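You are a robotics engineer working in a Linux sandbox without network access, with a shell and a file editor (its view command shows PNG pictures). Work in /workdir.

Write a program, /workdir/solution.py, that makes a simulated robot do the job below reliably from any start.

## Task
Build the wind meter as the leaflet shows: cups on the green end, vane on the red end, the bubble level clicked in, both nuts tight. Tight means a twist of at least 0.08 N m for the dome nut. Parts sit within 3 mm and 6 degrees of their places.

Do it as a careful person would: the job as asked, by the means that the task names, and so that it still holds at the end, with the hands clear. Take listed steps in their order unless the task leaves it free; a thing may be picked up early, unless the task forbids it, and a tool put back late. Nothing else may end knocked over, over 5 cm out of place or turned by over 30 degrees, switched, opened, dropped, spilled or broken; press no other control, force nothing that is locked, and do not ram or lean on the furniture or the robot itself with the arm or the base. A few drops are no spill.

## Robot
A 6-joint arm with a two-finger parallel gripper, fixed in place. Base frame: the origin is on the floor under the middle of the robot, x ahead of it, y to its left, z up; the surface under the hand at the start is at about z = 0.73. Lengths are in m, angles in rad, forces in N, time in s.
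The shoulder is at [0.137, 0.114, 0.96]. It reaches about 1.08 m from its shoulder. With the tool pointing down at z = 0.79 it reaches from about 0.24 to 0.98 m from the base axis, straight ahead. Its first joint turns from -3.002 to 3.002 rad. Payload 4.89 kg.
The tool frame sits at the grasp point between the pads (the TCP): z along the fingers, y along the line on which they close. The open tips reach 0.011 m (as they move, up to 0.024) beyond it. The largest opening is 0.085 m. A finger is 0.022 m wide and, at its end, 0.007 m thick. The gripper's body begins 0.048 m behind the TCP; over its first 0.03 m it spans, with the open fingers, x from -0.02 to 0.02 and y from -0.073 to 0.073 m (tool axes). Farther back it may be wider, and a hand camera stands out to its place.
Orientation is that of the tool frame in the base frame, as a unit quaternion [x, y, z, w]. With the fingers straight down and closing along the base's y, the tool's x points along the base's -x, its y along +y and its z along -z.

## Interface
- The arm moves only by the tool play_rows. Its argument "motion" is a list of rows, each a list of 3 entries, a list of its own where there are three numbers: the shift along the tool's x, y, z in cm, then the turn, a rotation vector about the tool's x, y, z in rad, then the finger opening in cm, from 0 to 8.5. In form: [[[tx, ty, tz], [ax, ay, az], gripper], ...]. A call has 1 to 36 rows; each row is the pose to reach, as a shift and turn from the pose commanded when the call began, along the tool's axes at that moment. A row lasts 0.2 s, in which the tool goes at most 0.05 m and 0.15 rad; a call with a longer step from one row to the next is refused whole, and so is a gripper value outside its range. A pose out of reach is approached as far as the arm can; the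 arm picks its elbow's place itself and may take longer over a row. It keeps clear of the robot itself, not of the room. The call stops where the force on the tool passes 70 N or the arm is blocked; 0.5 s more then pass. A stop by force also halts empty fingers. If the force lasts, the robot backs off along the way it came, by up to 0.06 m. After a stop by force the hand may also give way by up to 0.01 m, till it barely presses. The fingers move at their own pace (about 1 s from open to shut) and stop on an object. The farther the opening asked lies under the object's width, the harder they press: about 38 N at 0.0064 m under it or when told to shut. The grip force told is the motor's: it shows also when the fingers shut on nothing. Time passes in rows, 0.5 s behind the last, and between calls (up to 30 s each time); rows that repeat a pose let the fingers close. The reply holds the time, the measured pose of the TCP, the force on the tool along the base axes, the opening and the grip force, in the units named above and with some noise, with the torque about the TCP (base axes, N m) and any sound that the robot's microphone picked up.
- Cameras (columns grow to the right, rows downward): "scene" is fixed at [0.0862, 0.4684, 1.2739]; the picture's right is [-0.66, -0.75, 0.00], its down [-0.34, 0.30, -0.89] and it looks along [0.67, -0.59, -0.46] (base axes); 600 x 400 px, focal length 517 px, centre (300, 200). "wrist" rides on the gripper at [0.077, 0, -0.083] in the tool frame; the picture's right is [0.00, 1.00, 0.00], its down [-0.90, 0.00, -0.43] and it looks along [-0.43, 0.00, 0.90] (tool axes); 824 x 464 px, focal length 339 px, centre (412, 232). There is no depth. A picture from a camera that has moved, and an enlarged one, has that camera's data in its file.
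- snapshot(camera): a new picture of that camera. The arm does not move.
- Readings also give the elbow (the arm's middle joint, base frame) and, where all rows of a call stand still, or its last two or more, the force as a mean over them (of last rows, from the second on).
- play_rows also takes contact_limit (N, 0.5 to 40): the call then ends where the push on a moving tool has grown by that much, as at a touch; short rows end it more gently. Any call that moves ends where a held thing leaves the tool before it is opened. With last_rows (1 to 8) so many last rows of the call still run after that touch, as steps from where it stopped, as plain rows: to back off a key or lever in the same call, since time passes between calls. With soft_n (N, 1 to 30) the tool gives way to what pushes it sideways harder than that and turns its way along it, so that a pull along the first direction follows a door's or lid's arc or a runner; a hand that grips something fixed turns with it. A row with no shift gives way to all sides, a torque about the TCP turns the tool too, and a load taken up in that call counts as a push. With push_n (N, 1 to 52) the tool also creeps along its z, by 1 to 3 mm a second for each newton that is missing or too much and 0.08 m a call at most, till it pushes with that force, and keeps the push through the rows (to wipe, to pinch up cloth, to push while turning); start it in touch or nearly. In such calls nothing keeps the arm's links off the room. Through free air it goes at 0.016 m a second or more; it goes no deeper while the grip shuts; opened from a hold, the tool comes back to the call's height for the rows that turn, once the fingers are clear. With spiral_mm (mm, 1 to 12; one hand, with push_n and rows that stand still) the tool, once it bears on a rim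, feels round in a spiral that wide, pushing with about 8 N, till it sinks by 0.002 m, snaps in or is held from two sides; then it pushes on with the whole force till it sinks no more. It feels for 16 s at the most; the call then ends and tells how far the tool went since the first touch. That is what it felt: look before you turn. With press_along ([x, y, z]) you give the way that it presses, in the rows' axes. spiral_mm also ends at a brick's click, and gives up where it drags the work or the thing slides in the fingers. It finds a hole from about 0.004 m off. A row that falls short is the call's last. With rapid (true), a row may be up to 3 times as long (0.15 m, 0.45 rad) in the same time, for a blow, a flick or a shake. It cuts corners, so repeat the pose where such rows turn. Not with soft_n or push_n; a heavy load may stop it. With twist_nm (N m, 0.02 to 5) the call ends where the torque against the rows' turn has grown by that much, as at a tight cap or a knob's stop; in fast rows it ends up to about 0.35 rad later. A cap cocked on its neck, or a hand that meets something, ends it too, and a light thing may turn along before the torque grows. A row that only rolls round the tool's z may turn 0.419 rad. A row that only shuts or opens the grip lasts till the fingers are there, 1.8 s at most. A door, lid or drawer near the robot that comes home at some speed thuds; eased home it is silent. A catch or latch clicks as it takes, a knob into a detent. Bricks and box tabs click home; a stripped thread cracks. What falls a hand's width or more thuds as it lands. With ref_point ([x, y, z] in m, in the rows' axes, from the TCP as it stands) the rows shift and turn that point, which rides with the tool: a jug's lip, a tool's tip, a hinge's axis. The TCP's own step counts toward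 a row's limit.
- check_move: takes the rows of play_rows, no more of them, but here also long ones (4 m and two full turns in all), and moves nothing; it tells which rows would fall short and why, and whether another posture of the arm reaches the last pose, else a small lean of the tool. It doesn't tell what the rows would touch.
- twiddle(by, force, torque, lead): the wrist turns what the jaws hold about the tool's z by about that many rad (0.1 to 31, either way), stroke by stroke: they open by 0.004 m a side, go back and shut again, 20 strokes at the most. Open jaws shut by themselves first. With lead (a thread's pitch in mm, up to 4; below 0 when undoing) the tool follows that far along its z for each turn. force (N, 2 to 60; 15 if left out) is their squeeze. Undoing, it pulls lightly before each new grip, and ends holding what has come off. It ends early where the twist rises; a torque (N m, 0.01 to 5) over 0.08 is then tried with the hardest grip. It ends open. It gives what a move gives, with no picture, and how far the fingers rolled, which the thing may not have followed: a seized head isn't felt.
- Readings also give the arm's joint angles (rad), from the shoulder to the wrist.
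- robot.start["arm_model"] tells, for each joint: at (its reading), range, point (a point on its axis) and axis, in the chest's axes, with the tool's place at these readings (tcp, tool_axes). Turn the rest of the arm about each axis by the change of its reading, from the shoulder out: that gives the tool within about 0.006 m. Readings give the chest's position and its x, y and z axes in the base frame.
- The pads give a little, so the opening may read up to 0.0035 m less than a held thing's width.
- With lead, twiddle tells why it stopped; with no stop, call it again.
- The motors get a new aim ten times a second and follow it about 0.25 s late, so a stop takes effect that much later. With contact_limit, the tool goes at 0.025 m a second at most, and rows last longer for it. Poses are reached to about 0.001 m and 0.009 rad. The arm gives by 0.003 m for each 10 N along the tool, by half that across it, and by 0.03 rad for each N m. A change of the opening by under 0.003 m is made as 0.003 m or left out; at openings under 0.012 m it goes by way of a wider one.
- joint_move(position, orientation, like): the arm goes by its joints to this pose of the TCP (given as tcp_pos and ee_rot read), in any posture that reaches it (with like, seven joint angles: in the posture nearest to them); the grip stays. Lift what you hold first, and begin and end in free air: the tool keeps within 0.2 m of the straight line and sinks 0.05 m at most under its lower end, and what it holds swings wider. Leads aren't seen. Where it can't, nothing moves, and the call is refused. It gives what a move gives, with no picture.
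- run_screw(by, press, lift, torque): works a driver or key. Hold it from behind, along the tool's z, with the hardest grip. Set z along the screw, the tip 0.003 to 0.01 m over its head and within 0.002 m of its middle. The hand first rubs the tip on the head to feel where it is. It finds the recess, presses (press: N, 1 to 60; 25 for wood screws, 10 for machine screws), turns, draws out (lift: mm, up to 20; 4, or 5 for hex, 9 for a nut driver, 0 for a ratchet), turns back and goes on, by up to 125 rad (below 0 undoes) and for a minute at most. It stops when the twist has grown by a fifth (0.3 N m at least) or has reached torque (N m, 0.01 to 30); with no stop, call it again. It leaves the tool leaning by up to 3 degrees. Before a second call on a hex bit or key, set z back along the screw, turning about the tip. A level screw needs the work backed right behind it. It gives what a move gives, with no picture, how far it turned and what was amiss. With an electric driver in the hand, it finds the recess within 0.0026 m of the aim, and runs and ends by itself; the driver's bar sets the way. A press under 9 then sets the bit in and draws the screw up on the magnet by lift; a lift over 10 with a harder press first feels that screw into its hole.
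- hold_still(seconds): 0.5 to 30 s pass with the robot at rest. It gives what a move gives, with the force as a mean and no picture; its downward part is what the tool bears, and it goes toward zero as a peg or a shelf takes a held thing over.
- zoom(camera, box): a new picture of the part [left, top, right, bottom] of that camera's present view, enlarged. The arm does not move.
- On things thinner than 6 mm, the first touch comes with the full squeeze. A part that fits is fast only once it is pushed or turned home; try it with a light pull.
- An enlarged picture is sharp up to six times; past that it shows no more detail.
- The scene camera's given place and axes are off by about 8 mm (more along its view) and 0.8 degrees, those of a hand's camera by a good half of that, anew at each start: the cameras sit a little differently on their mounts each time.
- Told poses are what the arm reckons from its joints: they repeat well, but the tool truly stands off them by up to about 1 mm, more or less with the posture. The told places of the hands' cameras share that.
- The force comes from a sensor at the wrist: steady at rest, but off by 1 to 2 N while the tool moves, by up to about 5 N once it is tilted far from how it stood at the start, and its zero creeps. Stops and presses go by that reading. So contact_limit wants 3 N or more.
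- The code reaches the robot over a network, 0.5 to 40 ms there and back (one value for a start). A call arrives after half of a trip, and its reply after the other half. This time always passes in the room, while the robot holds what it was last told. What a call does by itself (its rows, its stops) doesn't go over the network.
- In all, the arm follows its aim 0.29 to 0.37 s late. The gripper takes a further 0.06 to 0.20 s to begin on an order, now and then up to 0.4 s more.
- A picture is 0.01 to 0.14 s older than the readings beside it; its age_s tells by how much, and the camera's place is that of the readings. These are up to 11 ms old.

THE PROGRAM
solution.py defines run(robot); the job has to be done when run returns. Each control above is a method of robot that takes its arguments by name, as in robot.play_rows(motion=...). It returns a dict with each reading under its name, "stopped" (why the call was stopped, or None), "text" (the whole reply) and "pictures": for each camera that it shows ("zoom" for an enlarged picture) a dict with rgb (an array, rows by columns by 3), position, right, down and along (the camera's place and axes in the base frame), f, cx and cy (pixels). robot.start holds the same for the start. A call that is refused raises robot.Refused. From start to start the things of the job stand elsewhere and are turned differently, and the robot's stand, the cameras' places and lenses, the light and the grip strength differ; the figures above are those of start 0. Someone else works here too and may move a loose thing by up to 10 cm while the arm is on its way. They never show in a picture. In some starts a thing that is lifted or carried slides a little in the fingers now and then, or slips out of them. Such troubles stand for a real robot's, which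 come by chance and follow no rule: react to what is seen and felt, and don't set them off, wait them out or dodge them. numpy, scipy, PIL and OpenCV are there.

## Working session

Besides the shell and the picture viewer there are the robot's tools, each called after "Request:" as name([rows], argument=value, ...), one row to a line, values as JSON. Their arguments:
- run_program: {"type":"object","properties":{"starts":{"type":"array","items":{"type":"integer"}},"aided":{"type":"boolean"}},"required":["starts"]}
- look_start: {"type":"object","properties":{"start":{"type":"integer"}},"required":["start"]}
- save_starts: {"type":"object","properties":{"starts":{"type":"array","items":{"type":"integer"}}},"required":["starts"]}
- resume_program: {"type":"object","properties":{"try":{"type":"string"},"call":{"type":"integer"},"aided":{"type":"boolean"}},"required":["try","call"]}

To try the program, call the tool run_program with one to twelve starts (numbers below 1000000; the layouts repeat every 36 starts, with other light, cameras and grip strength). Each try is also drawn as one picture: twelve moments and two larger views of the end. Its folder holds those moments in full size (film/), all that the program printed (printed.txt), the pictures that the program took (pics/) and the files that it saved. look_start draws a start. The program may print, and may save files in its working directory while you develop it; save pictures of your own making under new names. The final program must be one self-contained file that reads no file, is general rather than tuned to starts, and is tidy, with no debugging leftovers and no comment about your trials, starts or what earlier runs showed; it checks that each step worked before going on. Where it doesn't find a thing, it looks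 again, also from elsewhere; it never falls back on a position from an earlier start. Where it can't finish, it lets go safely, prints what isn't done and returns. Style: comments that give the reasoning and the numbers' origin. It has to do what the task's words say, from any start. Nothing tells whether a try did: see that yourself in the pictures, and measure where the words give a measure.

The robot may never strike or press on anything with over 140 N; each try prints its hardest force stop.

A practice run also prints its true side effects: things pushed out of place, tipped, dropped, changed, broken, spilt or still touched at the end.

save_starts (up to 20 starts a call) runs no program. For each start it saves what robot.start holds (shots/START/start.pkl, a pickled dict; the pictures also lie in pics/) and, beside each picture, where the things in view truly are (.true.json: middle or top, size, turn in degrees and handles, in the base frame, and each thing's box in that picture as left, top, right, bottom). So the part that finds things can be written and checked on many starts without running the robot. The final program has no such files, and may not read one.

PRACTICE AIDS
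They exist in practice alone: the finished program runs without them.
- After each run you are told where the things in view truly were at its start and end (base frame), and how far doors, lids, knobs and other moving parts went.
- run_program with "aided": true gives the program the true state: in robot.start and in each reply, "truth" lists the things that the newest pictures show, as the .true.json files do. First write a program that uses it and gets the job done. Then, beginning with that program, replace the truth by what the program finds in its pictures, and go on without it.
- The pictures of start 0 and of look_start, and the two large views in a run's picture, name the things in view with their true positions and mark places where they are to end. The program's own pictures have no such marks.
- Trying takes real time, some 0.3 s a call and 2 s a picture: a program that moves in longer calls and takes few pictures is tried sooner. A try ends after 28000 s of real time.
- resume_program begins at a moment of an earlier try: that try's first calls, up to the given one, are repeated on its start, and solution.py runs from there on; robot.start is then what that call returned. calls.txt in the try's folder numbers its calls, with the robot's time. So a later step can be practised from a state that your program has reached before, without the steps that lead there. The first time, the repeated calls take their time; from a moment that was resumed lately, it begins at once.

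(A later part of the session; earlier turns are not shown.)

```bash
cd /workdir/dev; cat p6_bench.py
```

```text
# ----------------------------------------------------------------------------------------
# The bench: what stands where, and moves and looks that keep clear of it
# ----------------------------------------------------------------------------------------

WIDE_BERTH = 12 * MM    # kept from all things on the way
LINK_RADIUS = 62 * MM   # of the wrist and the forearm
OPEN = 85 * MM


def is_sideways(hand):
    """A hand that points nearly level is reached with the wrist turned over."""
    return hand[2, 2] > -0.4


def hand_gap(hand, opening, points):
    """The least distance from the hand to the points, up to 30 mm."""
    low, high = hand_boxes(opening)
    points = apply(inverse(hand), points)
    points = points[((points > low.min(0) - 30 * MM) & (points < high.max(0) + 30 * MM)).all(1), None]
    return length(np.maximum(np.maximum(low - points, points - high), 0)).min(initial=30 * MM)


class Space:
    """The room that some things leave to the hand and to what it holds."""

    def __init__(self, arm, things, held=None):
        self.arm = arm
        self.points = np.concatenate([thing.points for thing in things] + [[(0, 0, -1.0)]])
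        self.tree = cKDTree(self.points)
        self.held = None if held is None else held.points[::3]

    def gap(self, hand, opening, flipped=False, floor=MAT_TOP):
        """The least distance to a thing or the floor, up to 30 mm; -1 for a pose out of reach."""
        joints = self.arm.solve(hand, flipped)
        if joints is None:
            return -1.0
        links = self.arm.forward(joints)[1]
        low, high = hand_boxes(opening)
        upward = hand[2, :3]
        gaps = [30 * MM, self.tree.query(links, distance_upper_bound=0.1)[0].min() - LINK_RADIUS,
                links[:, 2].min() - LINK_RADIUS - MAT_TOP,
                hand[2, 3] + np.minimum(low * upward, high * upward).sum(1).min() - floor]
        gaps.append(hand_gap(hand, opening, self.points))
        if self.held is not None:
            held = apply(hand, self.held)
            gaps += [self.tree.query(held, distance_upper_bound=30 * MM)[0].min(), held[:, 2].min() - floor]
        return min(gaps)

    def hides(self, hand, eye, point):
        """Whether something stands in the line of sight, short of the point's last 25 mm."""
        line = along_lines([eye], [point + 25 * MM * unit(eye - point)], 4 * MM)[0]
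        trees = [self.tree] + ([] if self.held is None else [cKDTree(apply(hand, self.held))])
        return any(tree.query(line, distance_upper_bound=0.01)[0].min() < 8 * MM for tree in trees)


class Bench:
    def __init__(self, robot):
        self.arm = Arm(robot)
        self.eye = Eye(self.arm)
        self.things = []
        self.held = None    # a thing whose place is in the tool frame
        self.mat = find_mat([View(robot.start["pictures"]["scene"])])
        self.mat_colour = None
        self.first_views = []   # of the bench as it was before anything could fall

    def all(self, shape):
        return [thing for thing in self.things if thing.shape is shape]

    def space(self, *spared, loaded=True):
        return Space(self.arm, [t for t in self.things if t not in spared], self.held if loaded else None)

    # Moving

    def lifted(self, place, height, flipped):
        """The pose at a height over a place, drawn in toward the robot as far as the reach asks."""
        inward = unit((self.arm.base - place[:3, 3]) * (1, 1, 0))
        for drawn in np.arange(0, 0.3, 0.01):
            above = shift(max(height - place[2, 3], 0) * Z + drawn * inward) @ place
            if self.arm.solve(above, flipped) is not None:
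                return above
        return place

    def route(self, goal, opening):
        """The lowest way to a pose that keeps its berth, or None. The joints turn evenly between its corners.

        The parts lie near the table's edge, so a held one is led inward before it is raised.
        """
        arm, space = self.arm, self.space()
        start, flipped = arm.aim, arm.flipped
        ends = [(place, max(space.gap(place, opening, flipped), 0)) for place in (start, goal)]
        leads = (0.6, 0.45, 0.3, 0.15, 0) if self.held and start[2, 3] < min(goal[2, 3], MAT_TOP + 0.08) else (0,)
        backs = (0, 0), (0.06, 0.06), (0.06, 0), (0, 0.06)     # how far the hand draws back along itself at either end
        for berth, back, height, lead in itertools.product((WIDE_BERTH, 4 * MM), backs,
                                                           (0, 0.84, 0.88, 0.92, 0.96, 1.0, 1.06), leads):
            first, last = start @ shift(-back[0] * Z), goal @ shift(-back[1] * Z)
            low = shift(lead * (last - first)[:3, 3] * (1, 1, 0)) @ first
            corners = [first, low, self.lifted(low, height, flipped), self.lifted(last, height, flipped), last, goal]
            joints = [arm.joints] + [arm.solve(place, flipped) for place in corners]
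            if any(angles is None for angles in joints):
                continue
            path = []
            for first, last in zip(joints, joints[1:]):
                # No part of the hand moves by more than 20 mm from one trial to the next.
                count = int(np.abs(last - first) @ (0.9, 0.9, 0.5, 0.3, 0.25, 0.1) / (20 * MM) + 0.8)
                path += [arm.forward(first + (last - first) * (k + 1) / count)[0] for k in range(count)]
            # Close to its ends the way may be as tight as they are.
            if all(space.gap(place, opening, flipped) >= min(
                    [berth] + [gap - 1.5 * MM + 0.1 * length(place[:3, 3] - end[:3, 3]) for end, gap in ends])
                   for place in path[:-1]):
                return thinned(start, path[:-1] + [goal])
        return None

    def aloft(self, goal):
        """A pose high above the near side of the mat, toward a goal."""
        spot = self.arm.base + 0.62 * level_way(heading(goal[:3, 3] - self.arm.base)) + 0.06 * Z
        return shift(spot) @ pointing_down(self.arm.bearing(spot))

    def go(self, goal, opening=None, flipped=None, detour=True):
        arm = self.arm
        flipped = is_sideways(goal) if flipped is None else flipped
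        if flipped != arm.flipped:
            self.flip(goal, flipped)
        opening = arm.opening if opening is None else opening
        path = self.route(goal, arm.width if self.held else opening)
        if path is None and detour and not flipped:
            # There may be no single way out of one nook and into another.
            self.go(self.aloft(goal), detour=False)
            path = self.route(goal, arm.width if self.held else opening)
        if path is None:
            raise Trouble("there is no free way for the arm")
        stopped = arm.move(*path, opening=opening, rest=2)
        if stopped:
            raise Trouble(f"the arm was stopped on its way: {stopped}")
        arm.settle(goal, 2 * MM)

    def flip(self, goal, flipped):
        """Turn the wrist over, aloft.

        Only the last joint but one moves, by 50 degrees, through the stretch where it is straight.
        """
        arm = self.arm
        joints = arm.solve(self.aloft(goal))
        joints[3:] = joints[3] - 45 * DEG, (25 if flipped else -25) * DEG, np.clip(arm.joints[5], -2, 2)
        self.go(arm.forward(joints)[0], flipped=arm.flipped)
        joints[4] *= -1
        stopped = arm.swing(arm.forward(joints)[0], joints)
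        if stopped or arm.flipped != flipped:
            raise Trouble(f"the wrist did not turn over: {stopped}")

    # Looking

    def viewpoint(self, spared, points, stands, unlike=(), flipped=False):
        """The first of the stands that is free and sees the points, from a side not yet seen."""
        space, sight, middle = self.space(), self.space(*spared), points.mean(0)
        for hand in stands:
            eye = apply(hand, self.eye.mount[:3, 3])
            if (all(unit(eye - middle) @ unit(view.eye - middle) < np.cos(22 * DEG) for view in unlike)
                    and self.eye.takes_in(hand, points) and space.gap(hand, self.arm.width, flipped) >= WIDE_BERTH
                    and not sight.hides(hand, eye, middle)):
                return hand
        return None

    def stands(self, point, near, slant, distance, across):
        """Poses for a look at a point; first those near a pose, at the slant and square to across."""
        if is_sideways(near):
            axis = unit(np.cross(Z, near[:3, 2]))
            hands = [turn(yaw * Z) @ turn(dip * axis) @ near
                     for yaw in np.arange(-60, 61, 20) * DEG for dip in np.arange(15, 61, 15) * DEG]
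        else:
            hands = [pointing_down(heading(np.cross(near[:3, 1], Z)) + yaw, lean)
                     for yaw in np.arange(-180, 180, 30) * DEG for lean in np.arange(-45, 46, 15) * DEG]
        found = []
        for hand in hands:
            turned = length(turn_vector(inverse(near) @ hand))
            for off_axis, back in itertools.product((0, 11 * DEG, 20 * DEG), (0, 0.03, 0.07, 0.13, 0.2)):
                stand = self.eye.stand(point, distance + back, hand, off_axis)
                sight = unit(apply(stand, self.eye.mount[:3, 3]) - point)
                found.append((length(stand[:3, 3] - near[:3, 3]) + 0.12 * turned + back
                              + 0.4 * abs(np.arccos(sight[2]) - slant) + abs(sight @ across), stand))
        return [hand for _, hand in sorted(found, key=lambda entry: entry[0])]

    def look_at(self, things, points, near, slant=0.0, unlike=(), across=np.zeros(3), distance=0.15):
        """An enlarged picture of points on the given things, with the wrist in the posture of near."""
        middle, flipped = (points.min(0) + points.max(0)) / 2, is_sideways(near)
        hand = self.viewpoint(things, points, self.stands(middle, near, slant, distance, across), unlike, flipped)
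        if hand is None:
            raise Trouble(f"there is no place to look at the {things[0].shape.name} from")
        self.go(hand, flipped=flipped)
        return self.look(points)

    def free_spots(self, part):
        """Spots on the mat with room for a part and the fingers, the roomiest of the near ones first."""
        spots = apply(self.mat, np.insert(patch(-5, 2, 14), 2, 0, 1) * 25 * MM)
        room = cKDTree(self.space(part).points[:, :2]).query(spots[:, :2])[0] - part.shape.size / 2
        merit = np.minimum(room, 0.04) - 0.05 * length(spots - self.arm.base)
        return [spots[k] for k in np.argsort(-merit)[:5] if room[k] > 5 * MM]

    def look(self, points):
        view = self.eye.look(points, 10 * MM)
        view.covers = self.all(CUP_RACK) + self.all(VANE_RACK)
        return view

    def overview(self, slant=0.0):
        """Six pictures that cover the mat and its verge, each from about 0.38 m."""
        views, size = [], self.eye.size
        yaw = heading(self.mat[:3, 0])
        for forward, sideways in ((-0.1, -0.28), (-0.1, 0), (-0.1, 0.28), (0.11, 0.28), (0.11, 0), (0.11, -0.28)):
            point = apply(self.mat, (forward, sideways, 0))
            stands = (self.eye.stand(point, 0.38, pointing_down(yaw, lean), 12 * DEG)
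                      for lean in slant + np.arange(0, 45, 4) * DEG)
            hand = next((hand for hand in stands if self.arm.solve(hand) is not None), None)
            if hand is not None:
                self.go(hand, None if self.held else OPEN, flipped=False)
                # The box leaves out the bottom third, which the fingers fill.
                views.append(self.eye.zoom(np.r_[size * (1 / 6, 0), size * (5 / 6, 2 / 3)]))
        return views

    def plan_of(self, views, covering=()):
        return Plan(views, self.mat, MAT_HALF + 0.11, self.mat_colour, covering)

    def first_survey(self):
        """Find the mat and the cross arm, and square the camera up roughly on the latter."""
        if self.mat is None:    # the scene camera did not show it, so the search starts ahead of the hand
            self.mat = shift(self.arm.place[:3, 3] * (1.4, 1.4, 0) + MAT_TOP * Z) @ turn(heading(self.arm.place[:3, 3]) * Z)
        for _ in range(3):
            views, guess = self.overview(), self.mat
            self.mat = find_mat(views)
            if self.mat is None:
                raise Trouble("the mat is not in sight")
            if length(self.mat[:3, 3] - guess[:3, 3]) < 0.05 and length(turn_vector(inverse(guess) @ self.mat)) < 0.15:
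                break
        self.mat_colour = np.median(np.concatenate([view.rgb[greenish(view.rgb)] for view in views]), 0)
        rough = self.plan_of(views).search(MARKS[CROSS_ARM], 1, ALL_ROUND)[0][1]
        sightings = [[], [], []]
        for view in views:
            if view.shows(apply(rough, CROSS_ARM.skin)).mean() > 0.35:
                place = locate([view], CROSS_ARM, rough, 20 * MM, 4 * DEG)[0]
                # The camera may sit up to 20 mm off along its view, so the distance is left open.
                place, met = best_of(search([view], CROSS_ARM, shift(farther * MM * unit(place[:3, 3] - view.eye)) @ place,
                                            slack([4, 4, 6], [0.6, 0.6, 1])) for farther in (-14, 0, 14))
                for seen, end in zip(sightings, (GREEN, SAME, RED)):
                    point = apply(place @ end, BEAM_TOP * Z)
                    if met > 0.5 and view.shows(point):
                        seen.append((view, view.on_plane(view.project(point), MAT_TOP + BEAM_TOP)))
        if any(sightings):
            self.correct(calibrate([seen for seen in sightings if seen], 0.5 * MM)[0], views)
        return views

    def correct(self, correction, views):
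        self.eye.correction = correction
        for view in views:
            view.camera = view.told @ correction

    def calibrate_on(self, bearing, views):
        """Find the camera's true place from looks at a bearing, whose seal shows sharply from all sides."""
        point, seen, hands = apply(bearing.place, 6 * MM * Z), [], []
        yaw = self.arm.bearing(point)
        for turned, lean, off_axis, aside, distance in (
                (0, 0, 10, 0, 0.24), (0, 25, 0, 0, 0.14), (0, -25, 25, 0, 0.14), (-80, 0, 10, 28, 0.15),
                (-150, -10, 22, 0, 0.14), (-80, 20, 5, -25, 0.16), (80, 20, 5, 25, 0.16), (80, 0, 10, -28, 0.15)):
            stands = (self.eye.stand(point, distance + back, pointing_down(yaw + (turned + veer) * DEG, lean * DEG),
                                     off_axis * DEG, aside * DEG)
                      for back in (0, 0.03, 0.07, 0.12) for veer in (0, 25, -25))
            hand = self.viewpoint([bearing], point[None], stands)
            if hand is None:
                continue
            self.go(hand)
            view = self.eye.look(point, 25 * MM)
            hands.append((view.hand, self.arm.offset))
            place = locate([view], BEARING, bearing.place, 14 * MM)[0]
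            place = locate([view], BEARING, place, 2.5 * MM)[0]
            place, met = fit([view], BEARING, place, slack(8, 0.01))
            if met > 0.45:
                # Only the line of sight counts, so the point is put back on the known height.
                seen.append((view, view.on_plane(view.project(apply(place, 6 * MM * Z)), point[2])))
        if len(seen) < 5:
            return False
        correction, residue = calibrate([seen], 0.15 * MM)
        print("   calibration", show(correction), round(residue * 1e3, 2))    #DEV
        if residue > 0.5 * MM:
            return False
        self.correct(correction, views)
        self.eye.centre_on_tool(hands)
        return True


def thinned(start, path):
    """Leave out as many of the poses as the length of a row allows."""
    kept = [start]
    for place, following in zip(path, path[1:]):
        step = inverse(kept[-1]) @ following
        bent = unit(place[:3, 3] - kept[-1][:3, 3]) @ unit(following[:3, 3] - place[:3, 3]) < 0.9
        if bent or length(step[:3, 3]) > ROW_SHIFT or length(turn_vector(step)) > ROW_TURN:
            kept.append(place)
    return kept[1:] + path[-1:]
```

```bash
cd /workdir/dev; cat p7_hand.py
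```

```text
# ----------------------------------------------------------------------------------------
# Handling: taking parts, checking them in the hand, pushing them home, putting them down
# ----------------------------------------------------------------------------------------

# How a round part is held, in mm: its width there, and how far the tips stay over its underside.
HOLDS = {LEVEL: (20, 5.5), SPEED_SENSOR: (27, 1.8), DIRECTION_SENSOR: (27, 1.8), TALL_HOUSING: (27, 25),
         SHORT_HOUSING: (38, 3), BEARING: (18.8, 0), CUP_HUB: (42, 3), VANE_HUB: (42, 3), NUT: (24, 2.5)}
PLAY = 10 * MM      # the fingers open this much wider than a part
SQUEEZE = 7 * MM    # and shut this much narrower, which gives their full force
YAWS = np.arange(-180, 180, 15) * DEG
LEANS = np.array([0, 10, -10, 20, -20, 30, -30, 40, -40]) * DEG
# Where to try next when a part catches. Bores and sockets take a miss of about 0.7 mm.
ASIDE = [radius * MM * level_way((first + angle) * DEG)
         for radius, first in ((0.8, 0), (1.4, 45), (2.0, 0)) for angle in (0, 180, 90, 270)]
SPINE = np.r_[np.arange(40)[:, None] * X, np.arange(1, 10)[:, None] * -Z] * MM    # the middle of stem and peg


class Misfit(Trouble):
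    """The held part does not go in; nothing else is in doubt."""


class Grip:
    """The hand's pose in a part's frame, the part's width there, and how unwelcome the grip is.

    Pads that come at a stem askew roll it square as they shut.
    """

    def __init__(self, hand, width, cost, askew=0.0):
        self.hand, self.width, self.cost, self.askew = hand, width, cost, askew

    def on(self, part):
        return part.place @ turn(self.askew * X) @ self.hand


def pads_on(height, yaw, lean, width, low_corner=12 * MM):
    """The hand with the lowest point of its tips at a height. Leaning, it holds near that corner."""
    along = low_corner * np.sin(np.clip(lean, -30 * DEG, 30 * DEG))
    height += (PAD_HALF - abs(along)) * abs(np.sin(lean))
    return shift(height * Z) @ pointing_down(yaw, lean) @ shift([-along, 0, -tip_reach(width)])


def round_grips(shape, leans=LEANS):
    width, tips = np.array(HOLDS[shape]) * MM
    return [Grip(pads_on(tips, yaw, lean, width), width, 6 * abs(lean)) for lean in leans for yaw in YAWS]


# A hub held by its boss, with the tips just over its face, cannot slip under a push.
BOSS_GRIPS = [Grip(pads_on(HUB_FACE + 0.6 * MM, yaw, 0, BOSS_WIDTH), BOSS_WIDTH, 0) for yaw in YAWS]


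def stem_grips(shape):
    """Grips with the pads flat on the stem. At yaw 0 the camera is on the peg's side and sees it.

    A part that stands in its rack or hub is held just outside the peg's head, with the tips
    level with the stem's underside. One that lies is held from the side, outside the hub's rim.
    """
    width, middle = 2 * STEM_HALF, (13 if shape is POINTER else 16) * MM
    grips = [Grip(shift(middle * X) @ pads_on(-2.3 * MM, yaw, 0, width), width, yaw) for yaw in (0, np.pi)]
    if shape is POINTER:
        # Its stem is too short for other grips, but its nose takes the pads from any side.
        return grips + [Grip(shift(BULK[POINTER]) @ turn(side * X) @ pads_on(-4 * MM, yaw, lean, NOSE_WIDTH, 0), NOSE_WIDTH,
                             3 + yaw + abs(side) + 4 * abs(lean))
                        for side in YAWS[5:-4] for lean in LEANS[:5] for yaw in (0, np.pi)]
    grips += [Grip(shift((middle + 6 * MM) * X) @ pads_on(-2.8 * MM, yaw, lean, width, 0), width, 4 + yaw + 6 * abs(lean))
              for lean in 1.2 * LEANS[1:5] for yaw in (0, np.pi)]
    return grips + [Grip(shift((middle + 6 * MM) * X) @ turn(side * X) @ pads_on(-depth, yaw, lean, width, 0), width,
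                         2 + yaw + 3 * abs(lean) + (5 * MM - depth) / MM)
                    for side in (-90 * DEG, 90 * DEG) for lean in 1.2 * LEANS[:7]
                    for depth in (5 * MM, 3 * MM) for yaw in (0, np.pi)]


def tipping_grips(shape):
    """Grips that lean halfway to a round part's side, from either end, or come from that side.

    They serve to set it up again, by a quarter turn at a time.
    """
    width, tips = np.array(HOLDS[shape]) * MM
    band = shape.skin[np.abs(length(shape.skin[:, :2]) - width / 2) < 0.1 * MM, 2]
    middle = shift((band.min() + band.max()) / 2 * Z)
    hands = [pads_on(max(tips - 4 * MM, 1 * MM), yaw, lean * DEG, width, corner * MM)
             for yaw in YAWS[::2] for lean in (40, 50, -40, -50) for corner in (12, 3)]
    hands += [middle @ turn(np.pi * Y) @ inverse(middle) @ hand for hand in hands]
    hands += [middle @ turn(side * Y) @ pads_on(-4 * MM, yaw, 0, width) for side in (-90 * DEG, 90 * DEG) for yaw in (0, np.pi)]
    return [Grip(hand, width, 5) for hand in hands]


def rough_grips(shape):
    """All grips that hold a part well enough to move it, if not to fit it."""
    if shape not in PEGGED:
        return round_grips(shape) + tipping_grips(shape)
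    width, grips = 2 * STEM_HALF, []
    for middle, side, lean, depth, yaw in itertools.product((11, 16, 21, 26), YAWS[::6], 1.4 * LEANS, (6, 3), (0, np.pi)):
        hand = shift(middle * MM * X) @ turn(side * X) @ pads_on(-depth * MM, yaw, lean, width, 0)
        if hand_gap(hand, width + 2 * MM, shape.skin) > 0.5 * MM:
            grips += [Grip(hand, width, 4 * abs(roll) + 2 * abs(lean) + (6 - depth) / 2, roll) for roll in 1.75 * LEANS[:5]]
    # Closing along the stem, the pads meet the peg squarely however the part has rolled.
    for side, aside, depth, yaw in itertools.product(YAWS, (-7, 0, 7), (3, 1), (-90 * DEG, 90 * DEG)):
        hand = shift(SPINE[-1]) @ turn(side * X) @ shift(aside * MM * Y) @ pads_on(-depth * MM, yaw, 0, PEG_WIDTH)
        if hand_gap(hand, PEG_WIDTH + 3 * MM, shape.skin) > 1.2 * MM:
            grips.append(Grip(hand, PEG_WIDTH, 3 - depth / 2))
    return grips + (bowl_grips() if shape is CUP else stem_grips(shape))


def bowl_grips():
    """Grips across a cup's rim. Friction of 0.3 would hold a rim that lies up to 33 degrees askew."""
    width, grips = 2 * BOWL_RADIUS, []
    for around, askew, lean, yaw in itertools.product((45, 65, 90, 115, 135), (0, 15, -15), YAWS, (0, np.pi)):
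        across = shift(BOWL) @ turn((90 - around) * DEG * Y) @ turn((90 - askew) * DEG * X)
        hand = across @ turn(lean * Y) @ pads_on(-6 * MM, yaw, 0, width)
        if hand_gap(hand, width + 3 * MM, CUP.skin) > 1 * MM:
            grips.append(Grip(hand, width, 2 + abs(askew) / 15))
    return grips


def pinched(place):
    """The point of stem, peg or bowl that lies between the tips, given the part's place in the tool frame."""
    spine = apply(place, np.r_[SPINE, [BOWL]])
    return spine[length(spine - (tip_reach(PEG_WIDTH) - 4 * MM) * Z).argmin()]


def squared(place, width):
    """A part's place in the tool frame once the pads have shut on it: centred, and a stem or peg flat between them."""
    face, pivot = place[:3, np.abs(place[1, :3]).argmax()], pinched(place)
    normal = np.cross(face * np.sign(face[1]), Y) * (width <= PEG_WIDTH)
    return shift(pivot * (1, 0, 1)) @ turn(unit(normal) * np.arcsin(length(normal))) @ shift(-pivot) @ place


def way_out(hand):
    """The most nearly upward way that runs along the pads."""
    return unit(Z - hand[2, 1] * hand[:3, 1])


class Hands(Bench):
    def __init__(self, robot):
        super().__init__(robot)
        self.down = Z   # which way was down, in the tool frame, when the held part was taken
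        self.fit_to_use = False     # whether it may be fitted as it is held
        self.astray = []    # the shapes of parts that got lost
        self.refuted = []   # parts that a close look did not find where they seemed to be
        self.searched = []  # spots where a lost part was sought in vain

    def holders(self, part):
        """The stand or rack that a part is in. The fingers come close to it, and go by feel there."""
        return [thing for thing in self.things if part.place[2, 2] > 0.9 and (
            thing.shape is BEARING_STAND and length((thing.middle - part.middle)[:2]) < 8 * MM
            or thing.shape in (CUP_RACK, VANE_RACK) and part.shape in PEGGED
            and (np.abs(apply(inverse(thing.place), part.place[:3, 3])[:2]) < (8 * MM, thing.shape.high[1])).all())]

    def merit(self, space, hand, width, travel, floor):
        """The room, in mm up to 5, for the open hand on its way in, less a little for an awkward wrist."""
        flipped = is_sideways(hand)
        joints = self.arm.solve(hand, flipped)
        # The last 1.5 mm are gone by feel, so a touch there does no harm.
        room = -1 if joints is None else min(
            space.gap(shift(height * (Z if flipped else way_out(hand))) @ hand, width + PLAY, flipped, floor)
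            for height in (1.5 * MM, travel / 2, travel + 15 * MM))
        if room < 0.5 * MM:
            return -np.inf
        return min(room / MM, 5) - 0.5 * abs(joints[5]) - 3 * flipped * abs(np.cos(joints[4]))

    def choose_grip(self, part, grips, seats, travel, spared=()):
        """The grip and the number of the seat that leave most room at both ends of the carry, or None.

        seats holds pairs of a place for the part and how unwelcome that is. The spared things
        do not count there.
        """
        here, there = self.space(part, *self.holders(part), loaded=False), self.space(part, *spared, loaded=False)
        floor = part.points[:, 2].min() if part.shape in PEGGED or part.place[2, 2] < 0.99 else 0
        known, best = {}, (-np.inf, None)

        def at_seat(hand, width):
            key = tuple(np.round(hand[:3].ravel(), 4) + 0.0)
            if key not in known:
                known[key] = self.merit(there, hand, width, travel, MAT_TOP - 2 * MM)
            return known[key]

        for grip in sorted(grips, key=lambda g: g.cost):
            if 10 - grip.cost < best[0] + 0.5:
                break
            hand = grip.on(part)
            if hand[2, 2] > -0.6:
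                continue
            total = self.merit(here, hand, grip.width, 30 * MM, floor) - grip.cost
            if total == -np.inf or total + 5 < best[0] or hand_gap(hand, grip.width + 7 * MM, part.points) < 0.5 * MM:
                continue
            for number, (seat, cost) in enumerate(seats):
                if total + 5 - cost > best[0] + 0.5:
                    merit = total + at_seat(seat @ grip.hand, grip.width) - cost
                    best = max(best, (merit, (grip, number)), key=lambda choice: choice[0])
        if best[1]: print("   grip", round(best[0], 1), show(best[1][0].hand), best[1][1])    #DEV
        return best[1]

    def choose_seat(self, seats, travel, costs=0):
        """The number of the seat that leaves most room to the hand, as it holds the part."""
        space = self.space(loaded=False)
        merits = [self.merit(space, self.hand_for(seat), self.arm.width, travel, MAT_TOP - 2 * MM) for seat in seats]
        if max(merits, default=-np.inf) == -np.inf:
            raise Trouble(f"there is no room to put the {self.held.shape.name} in its place")
        return int(np.argmax(np.subtract(merits, costs)))

    def inspect(self, part, tilts=None):
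        """Fix a part's place by two close looks from different sides."""
        shape, place, views = part.shape, part.place, []
        near = shift(part.middle + 70 * MM * Z) @ pointing_down(self.arm.bearing(part.middle))
        if shape in PEGGED:
            for slant in (0, 40 * DEG):
                points = np.r_[part.points + 8 * MM, part.points - 8 * MM]
                views.append(self.look_at([part], points, near, slant, views, 0.5 * slant * place[:3, 0], 0.16))
            # Only a socket holds such a part upright, and that holds it true.
            if tilts or self.holders(part):
                place = shift(place[:3, 3]) @ turn(heading(place[:3, 0]) * Z)
                place, met = search(views, shape, place, slack(4, tilts or [0.3, 1, 4]))
            else:
                place, met = best_of(search(views, shape, place @ turn(roll * X), slack(4, [12, 5, 4]))
                                     for roll in np.array([0, -25, 25]) * DEG)
            if shape is CUP and met < 0.62 and not tilts:
                # It is black, and from afar one attitude looks much like another.
                spot = shift([*apply(part.place, BOWL)[:2], MAT_TOP]) @ turn(heading(part.place[:3, 0]) * Z)
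                place, met = best_of([(place, met), locate_anyhow(views, CUP, [spot], 18 * DEG)])
        else:
            turns = 10 * DEG if shape in HUBS else 0.0
            for slant in (0, 30 * DEG):
                views.append(self.look_at([part], apply(place, shape.skin), near, slant, views))
                place, met = locate(views[-1:], shape, place, 5 * MM, turns)
                if met < 0.3:
                    break
            place, met = fit(views, shape, place, slack([3, 3, 2], [0.01, 0.01, 3 if turns else 0.01]))
        print("   seen", shape.name, round(met, 2), show(place), "moved", show(inverse(part.place) @ place)); tile("seen", views, shape, place)    #DEV
        if met < 0.4:
            self.refuted.append(Thing(shape, part.place))
            self.astray.append(shape)
            raise Trouble(f"the {shape.name} is not where it was")
        part.place = place

    def hunt(self, shape):
        """Seek a part that may have fallen: by its colours, most of all where these are new. Lists what it finds."""
        known = [thing for thing in self.things if thing.shape in PARTS and thing.score > SURE]
        plan = self.plan_of(self.overview(), known)
        disc = ring(0, np.clip(round(shape.size / MM / 5), 8, 25))
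        marks = [(1, colour, 8, disc) for colour in sorted({colour for weight, colour, _, _ in MARKS[shape] if weight > 0})]
        radius = length(shape.skin - BULK.get(shape, shape.middle)).max()
        found = plan.search(marks, 10, apart=radius + 10 * MM, before=self.plan_of(self.first_views))
        spots = sorted((spot for score, spot in found if score > 0.06), key=lambda spot: sum(
            kind is shape and length((other - spot)[:3, 3]) < 15 * MM for kind, other in self.searched))
        print("   spots", [(round(float(score), 2), show(spot)[:2].round().tolist()) for score, spot in found[:6]])    #DEV
        for spot in spots[:3]:
            part = self.search_spot(shape, spot, radius)
            if part and not any(other.shape is shape and part.overlaps(other) for other in known):
                self.things = [t for t in self.things if t.shape is not shape or t.score > SURE] + [part]
                return [part]
            self.searched.append((shape, spot))
        return []

    def search_spot(self, shape, spot, radius):
        """The part at a spot, or None. It may have landed on a rack or on the cross arm, up to 50 mm high."""
        part, views, around = Thing(shape, spot @ settled(shape, SAME)), [], self.space().points
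        top = min(around[length((around - spot[:3, 3])[:, :2]) < 20 * MM, 2].max(initial=MAT_TOP) - MAT_TOP, BEAM_TOP)
        points = apply(spot, joined(along_circle(radius + 8 * MM, 12 * MM + ground, 10 * MM) for ground in (0, top))[0])
        near = shift(spot[:3, 3] + 80 * MM * Z) @ pointing_down(self.arm.bearing(spot[:3, 3]))
        try:
            for slant in (0, 35 * DEG):
                views.append(self.look_at([part], points, near, slant, views))
        except Trouble:
            return None     # what cannot be looked at cannot be taken either
        grounds = np.arange(0, top + 6 * MM, (23 if shape in PEGGED else 12) * MM)
        part.place, met = locate_anyhow(views, shape, [raised(spot, ground) for ground in grounds], np.pi)
        print("   hunt", shape.name, show(spot)[:2], round(top / MM), round(met, 2), show(part.place)); tile("hunt %.2f" % met, views, shape, part.place)    #DEV
        return part if met > 0.6 else None

    def take(self, part, grip):
        self.arm.move(self.grasp(part, grip), step=10 * MM)

    def grasp(self, part, grip):
        """Shut the fingers on a part. Gives the pose that they came from."""
        arm, hand, shape = self.arm, grip.on(part), part.shape
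        above = shift(30 * MM * way_out(hand)) @ hand
        self.go(above, grip.width + PLAY)
        arm.move(blend(hand, above, 0.5), step=15 * MM)
        if arm.feel(hand[:3, 3] - arm.aim[:3, 3], step=2.5 * MM):
            if arm.place[2, 3] > hand[2, 3] + 2.5 * MM:
                arm.move(above)
                raise Trouble(f"the fingers met something at the {shape.name}")
            arm.move(raised(arm.place, 1 * MM))
        arm.grip(grip.width - SQUEEZE)
        print("   took", round(arm.width * 1e3, 1), arm.force, show(inverse(hand) @ arm.place))    #DEV
        if not grip.width - 3.5 * MM < arm.width < grip.width + (1.2 if shape in PEGGED and not grip.askew else 2.5) * MM:
            arm.grip(grip.width + PLAY)
            arm.move(above)
            raise Trouble(f"the fingers missed the {shape.name}")
        view = self.look_in_hand(shape, part.place)
        if shape in PEGGED:
            part.place = squared(inverse(view.hand) @ part.place, grip.width)
        else:
            # The part still stands on its ground, so its height is sure and one look tells the rest.
            place = locate([view], shape, part.place, 2.5 * MM, 2 * DEG * (shape in HUBS))[0]
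            print("   gripped", show(inverse(part.place) @ place)); tile("gripped", [view], shape, place)    #DEV
            part.place = inverse(view.hand) @ place
        self.things.remove(part)
        self.fit_to_use = True
        self.held, self.down, arm.loaded = part, -arm.place[2, :3], True
        dump_held(self, view, "standing")    #DEV
        return above

    def look_in_hand(self, shape, place):
        """A picture of a part between the fingers, or of its peg alone where that faces the camera."""
        peg_shows = shape in PEGGED and place[:3, 0] @ self.arm.place[:3, 0] < 0
        return self.look(apply(place, shape.skin[shape.skin[:, 0] < 5 * MM] if peg_shows else shape.skin))

    def check_held(self):
        """See whether the part has moved between the fingers.

        One picture tells little along its line of sight. So the part is taken to have turned
        between the pads and slid either down or along them, and that only where it fits clearly better.
        """
        arm, part = self.arm, self.held
        if not arm.holding:
            raise Trouble(f"the {part.shape.name} is not in the hand")
        view = self.look_in_hand(part.shape, arm.place @ part.place)
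        dump_held(self, view, "carried")    #DEV
        pivot = pinched(part.place) if part.shape in PEGGED else part.middle
        frame = shift(pivot) @ turn(np.cross(Z, self.down))
        shape, frame = assembled("held", [(part.shape, inverse(frame) @ part.place)]), view.hand @ frame
        stayed, met = fit([view], shape, frame, slack([0.03, 0.3, 0.3], [0.02, 0.2, 0.02]))
        slides = []
        for way in (Z, X):
            places = spread(stayed, (shift, way, 6 * MM, 0.4 * MM), (turn, Y, 16 * DEG, 2 * DEG))
            moved = places[rate_places([view], shape, places, 0.4 * MM).argmax()]
            slides.append(fit([view], shape, moved, slack(0.07 + way, [0.02, 1.5, 0.02]), 0.8 * MM))
        moved, better = max(slides, key=lambda slide: slide[1] - 0.02 * length((slide[0] - stayed)[:3, 3]) / MM)
        print("   in hand", round(met, 2), show(inverse(frame) @ stayed), round(better, 2), show(inverse(frame) @ moved), round(arm.width * 1e3, 1))    #DEV
        tile("held %.2f" % met, [view], shape, stayed)    #DEV
        if better > met + 0.2: print("   SLID"); tile("slid %.2f" % better, [view], shape, moved)    #DEV
        part.place = inverse(view.hand) @ (moved if better > met + 0.2 else stayed) @ inverse(frame) @ view.hand @ part.place
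        if max(met, better) < 0.3 and self.fit_to_use:
            self.fit_to_use = False
            raise Misfit(f"the {part.shape.name} has shifted in the hand")

    def hand_for(self, place):
        return place @ inverse(self.held.place)

    def let_go(self, height):
        """Open the fingers and draw them away from the part, to a height over it. Gives the part."""
        arm, part = self.arm, self.held
        part.place = arm.place @ part.place
        self.things.append(part)
        self.held, arm.loaded = None, False
        arm.grip(max(arm.opening, min(arm.width + PLAY, OPEN)))
        if is_sideways(arm.aim):
            arm.move(arm.aim @ shift(-25 * MM * Z), step=10 * MM)
        self.rise(height)
        return part

    def rise(self, height, rest=0):
        """Go up. The robot halts once on the way if it takes the parting for a lost hold."""
        goal = raised(self.arm.aim, height)
        if self.arm.move(goal, step=20 * MM, rest=rest):
            self.arm.move(goal, step=20 * MM, rest=rest)

    def spare_places(self, part):
        """Ways for a part to rest at a free spot of the mat, each with how unwelcome it is.

        A round one stands upright or else lies with its top toward the robot, which can then set it up.
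        """
        shape, others = part.shape, cKDTree(self.space(part).points[:, :2])
        if shape in PEGGED:
            rolls = {CUP: (90, 65, 115, 140, 40, -90), TAIL: (90, -90), POINTER: (75, -75, 105, -105)}[shape]
            rests = [(yaw, lying(shape, roll * DEG), 2 * rank) for rank, roll in enumerate(rolls) for yaw in YAWS[::3]]
        else:
            rests = [(yaw, SAME, 0) for yaw in YAWS[::3]]
            rests += [(yaw, settled(shape, turn(-90 * DEG * Y) @ turn(spin * Z)), 10) for yaw in YAWS[9:16:3] for spin in YAWS[::6]]
        if part is self.held:   # as a last resort, just as it hangs
            rests.append((0, settled(shape, turn(-self.arm.bearing(self.arm.place[:3, 3]) * Z) @ self.arm.place @ part.place), 50))
        places = [(shift(spot) @ turn((self.arm.bearing(spot) + yaw) * Z) @ attitude, cost)
                  for spot in self.free_spots(part) for yaw, attitude, cost in rests]
        outlines = [apply(place, shape.skin[::5]) for place, _ in places]
        return [entry for entry, points in zip(places, outlines) if others.query(points[:, :2])[0].min() > 6 * MM
                and (np.abs(apply(inverse(self.mat), points)[:, :2]) < MAT_HALF - 15 * MM).all()]

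    def set_down(self, place):
        self.go(self.hand_for(raised(place, 25 * MM)))
        self.check_held()
        self.arm.move(self.hand_for(raised(place, 12 * MM)))
        self.arm.feel(-20 * MM * Z, step=1.5 * MM)
        self.let_go(45 * MM)

    def lay_nearer(self, part):
        """Take a part in whatever way there is, and lay it where any grip is open."""
        places = self.spare_places(part)
        grips = [grip for grip in rough_grips(part.shape) if not (grip.askew and self.holders(part))]
        choice = self.choose_grip(part, grips, places, 10 * MM)
        if choice is not None:
            print("   lay nearer", part.shape.name, show(part.place), show(places[choice[1]][0]), show(choice[0].on(part)))    #DEV
            self.take(part, choice[0])
            self.fit_to_use = False
            self.set_down(places[choice[1]][0])
        return choice is not None

    def drag_clear(self, part):
        """Where the fingers find no room round a part, put their tips on it and draw it into the open."""
        arm, space = self.arm, self.space(part)
        spot = apply(part.place, BOWL if part.shape is CUP else part.shape.middle)
        spot[2] = part.points[length((part.points - spot)[:, :2]) < 20 * MM, 2].max()
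        options = []
        for way, yaw, lean in itertools.product(map(level_way, YAWS[::2]), YAWS[::2], LEANS[:7]):
            hands = [shift(spot + step * way) @ pads_on(0, yaw, lean, 0, 0) for step in (0, 20 * MM, 40 * MM)]
            if arm.solve(raised(hands[0], 30 * MM)) is not None and min(space.gap(hand, 0) for hand in hands) > 2 * MM:
                room = sum(space.tree.query(part.points[::4] + step * way + 3 * MM * Z)[0].clip(0, 20 * MM).mean()
                           for step in (10 * MM, 25 * MM, 40 * MM))
                options.append((room - 0.01 * abs(lean) + 0.002 * way @ unit(arm.base - spot), hands))
        if not options:
            raise Trouble(f"there is no room to take the {part.shape.name}")
        first, _, last = max(options, key=lambda option: option[0])[1]
        print("   drag", show(first), show(last))    #DEV
        self.go(raised(first, 30 * MM), 0)
        arm.move(raised(first, 6 * MM))
        arm.feel((part.points[:, 2].min() + 2 * MM - spot[2] - 6 * MM) * Z, step=1.5 * MM)
        print("   drag touch", show(inverse(first) @ arm.place), arm.force)    #DEV
        arm.move(raised(arm.aim, -1.5 * MM))
        arm.feel(last[:3, 3] - first[:3, 3], 12, 4 * MM)
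        self.rise(40 * MM)

    def lower(self, seat, stages, near, entered, along):
        """Lower the held part by feel until it rests near its seat.

        stages holds heights over the seat, each with the length of the rows that lead to it.
        Where the part catches it is lifted and tried just beside. Under the height entered it
        would only drag its shaft or hub along, so there it is rubbed in first.
        """
        arm, hand, rubs = self.arm, self.hand_for(seat), 0
        for aside in ASIDE:
            for level, step in stages:
                way = hand[2, 3] + level - arm.aim[2, 3]
                if way < -step and arm.feel(way * Z, step=step):
                    break
            height = arm.place[2, 3] - hand[2, 3]
            print("   lowered", show(inverse(seat) @ arm.place @ self.held.place), arm.force)    #DEV
            if height < -2.5 * MM or not arm.holding:
                break
            if height < near:
                return
            rubs += height < entered
            if not (height < entered and rubs < 5 and self.rub(along)):
                arm.move(shift(aside) @ raised(hand, height + 2 * MM), rest=1)
        self.rise(max(stages[0][0] - height, 0) + 20 * MM)
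        raise Misfit(f"the {self.held.shape.name} does not go into its place")

    def rub(self, along, press=2 * MM):
        """Press on with about 4 N and rub through the middle, in ever new directions. True once the hand gives."""
        arm = self.arm
        start, height = arm.aim, arm.place[2, 3]
        pressed = raised(start, -press)
        for way in (level_way(along + angle * DEG) for angle in (0, 90, 45, 135, 0, 90)):
            arm.move(pressed, shift(1.5 * MM * way) @ pressed, shift(-1.5 * MM * way) @ pressed, pressed, step=1 * MM, rest=1)
            print("      rub %.1f" % ((arm.place[2, 3] - height) / MM), arm.force)    #DEV
            if (height - arm.place[2, 3]) / press > 0.65:
                return True
        arm.move(start)
        return False
```

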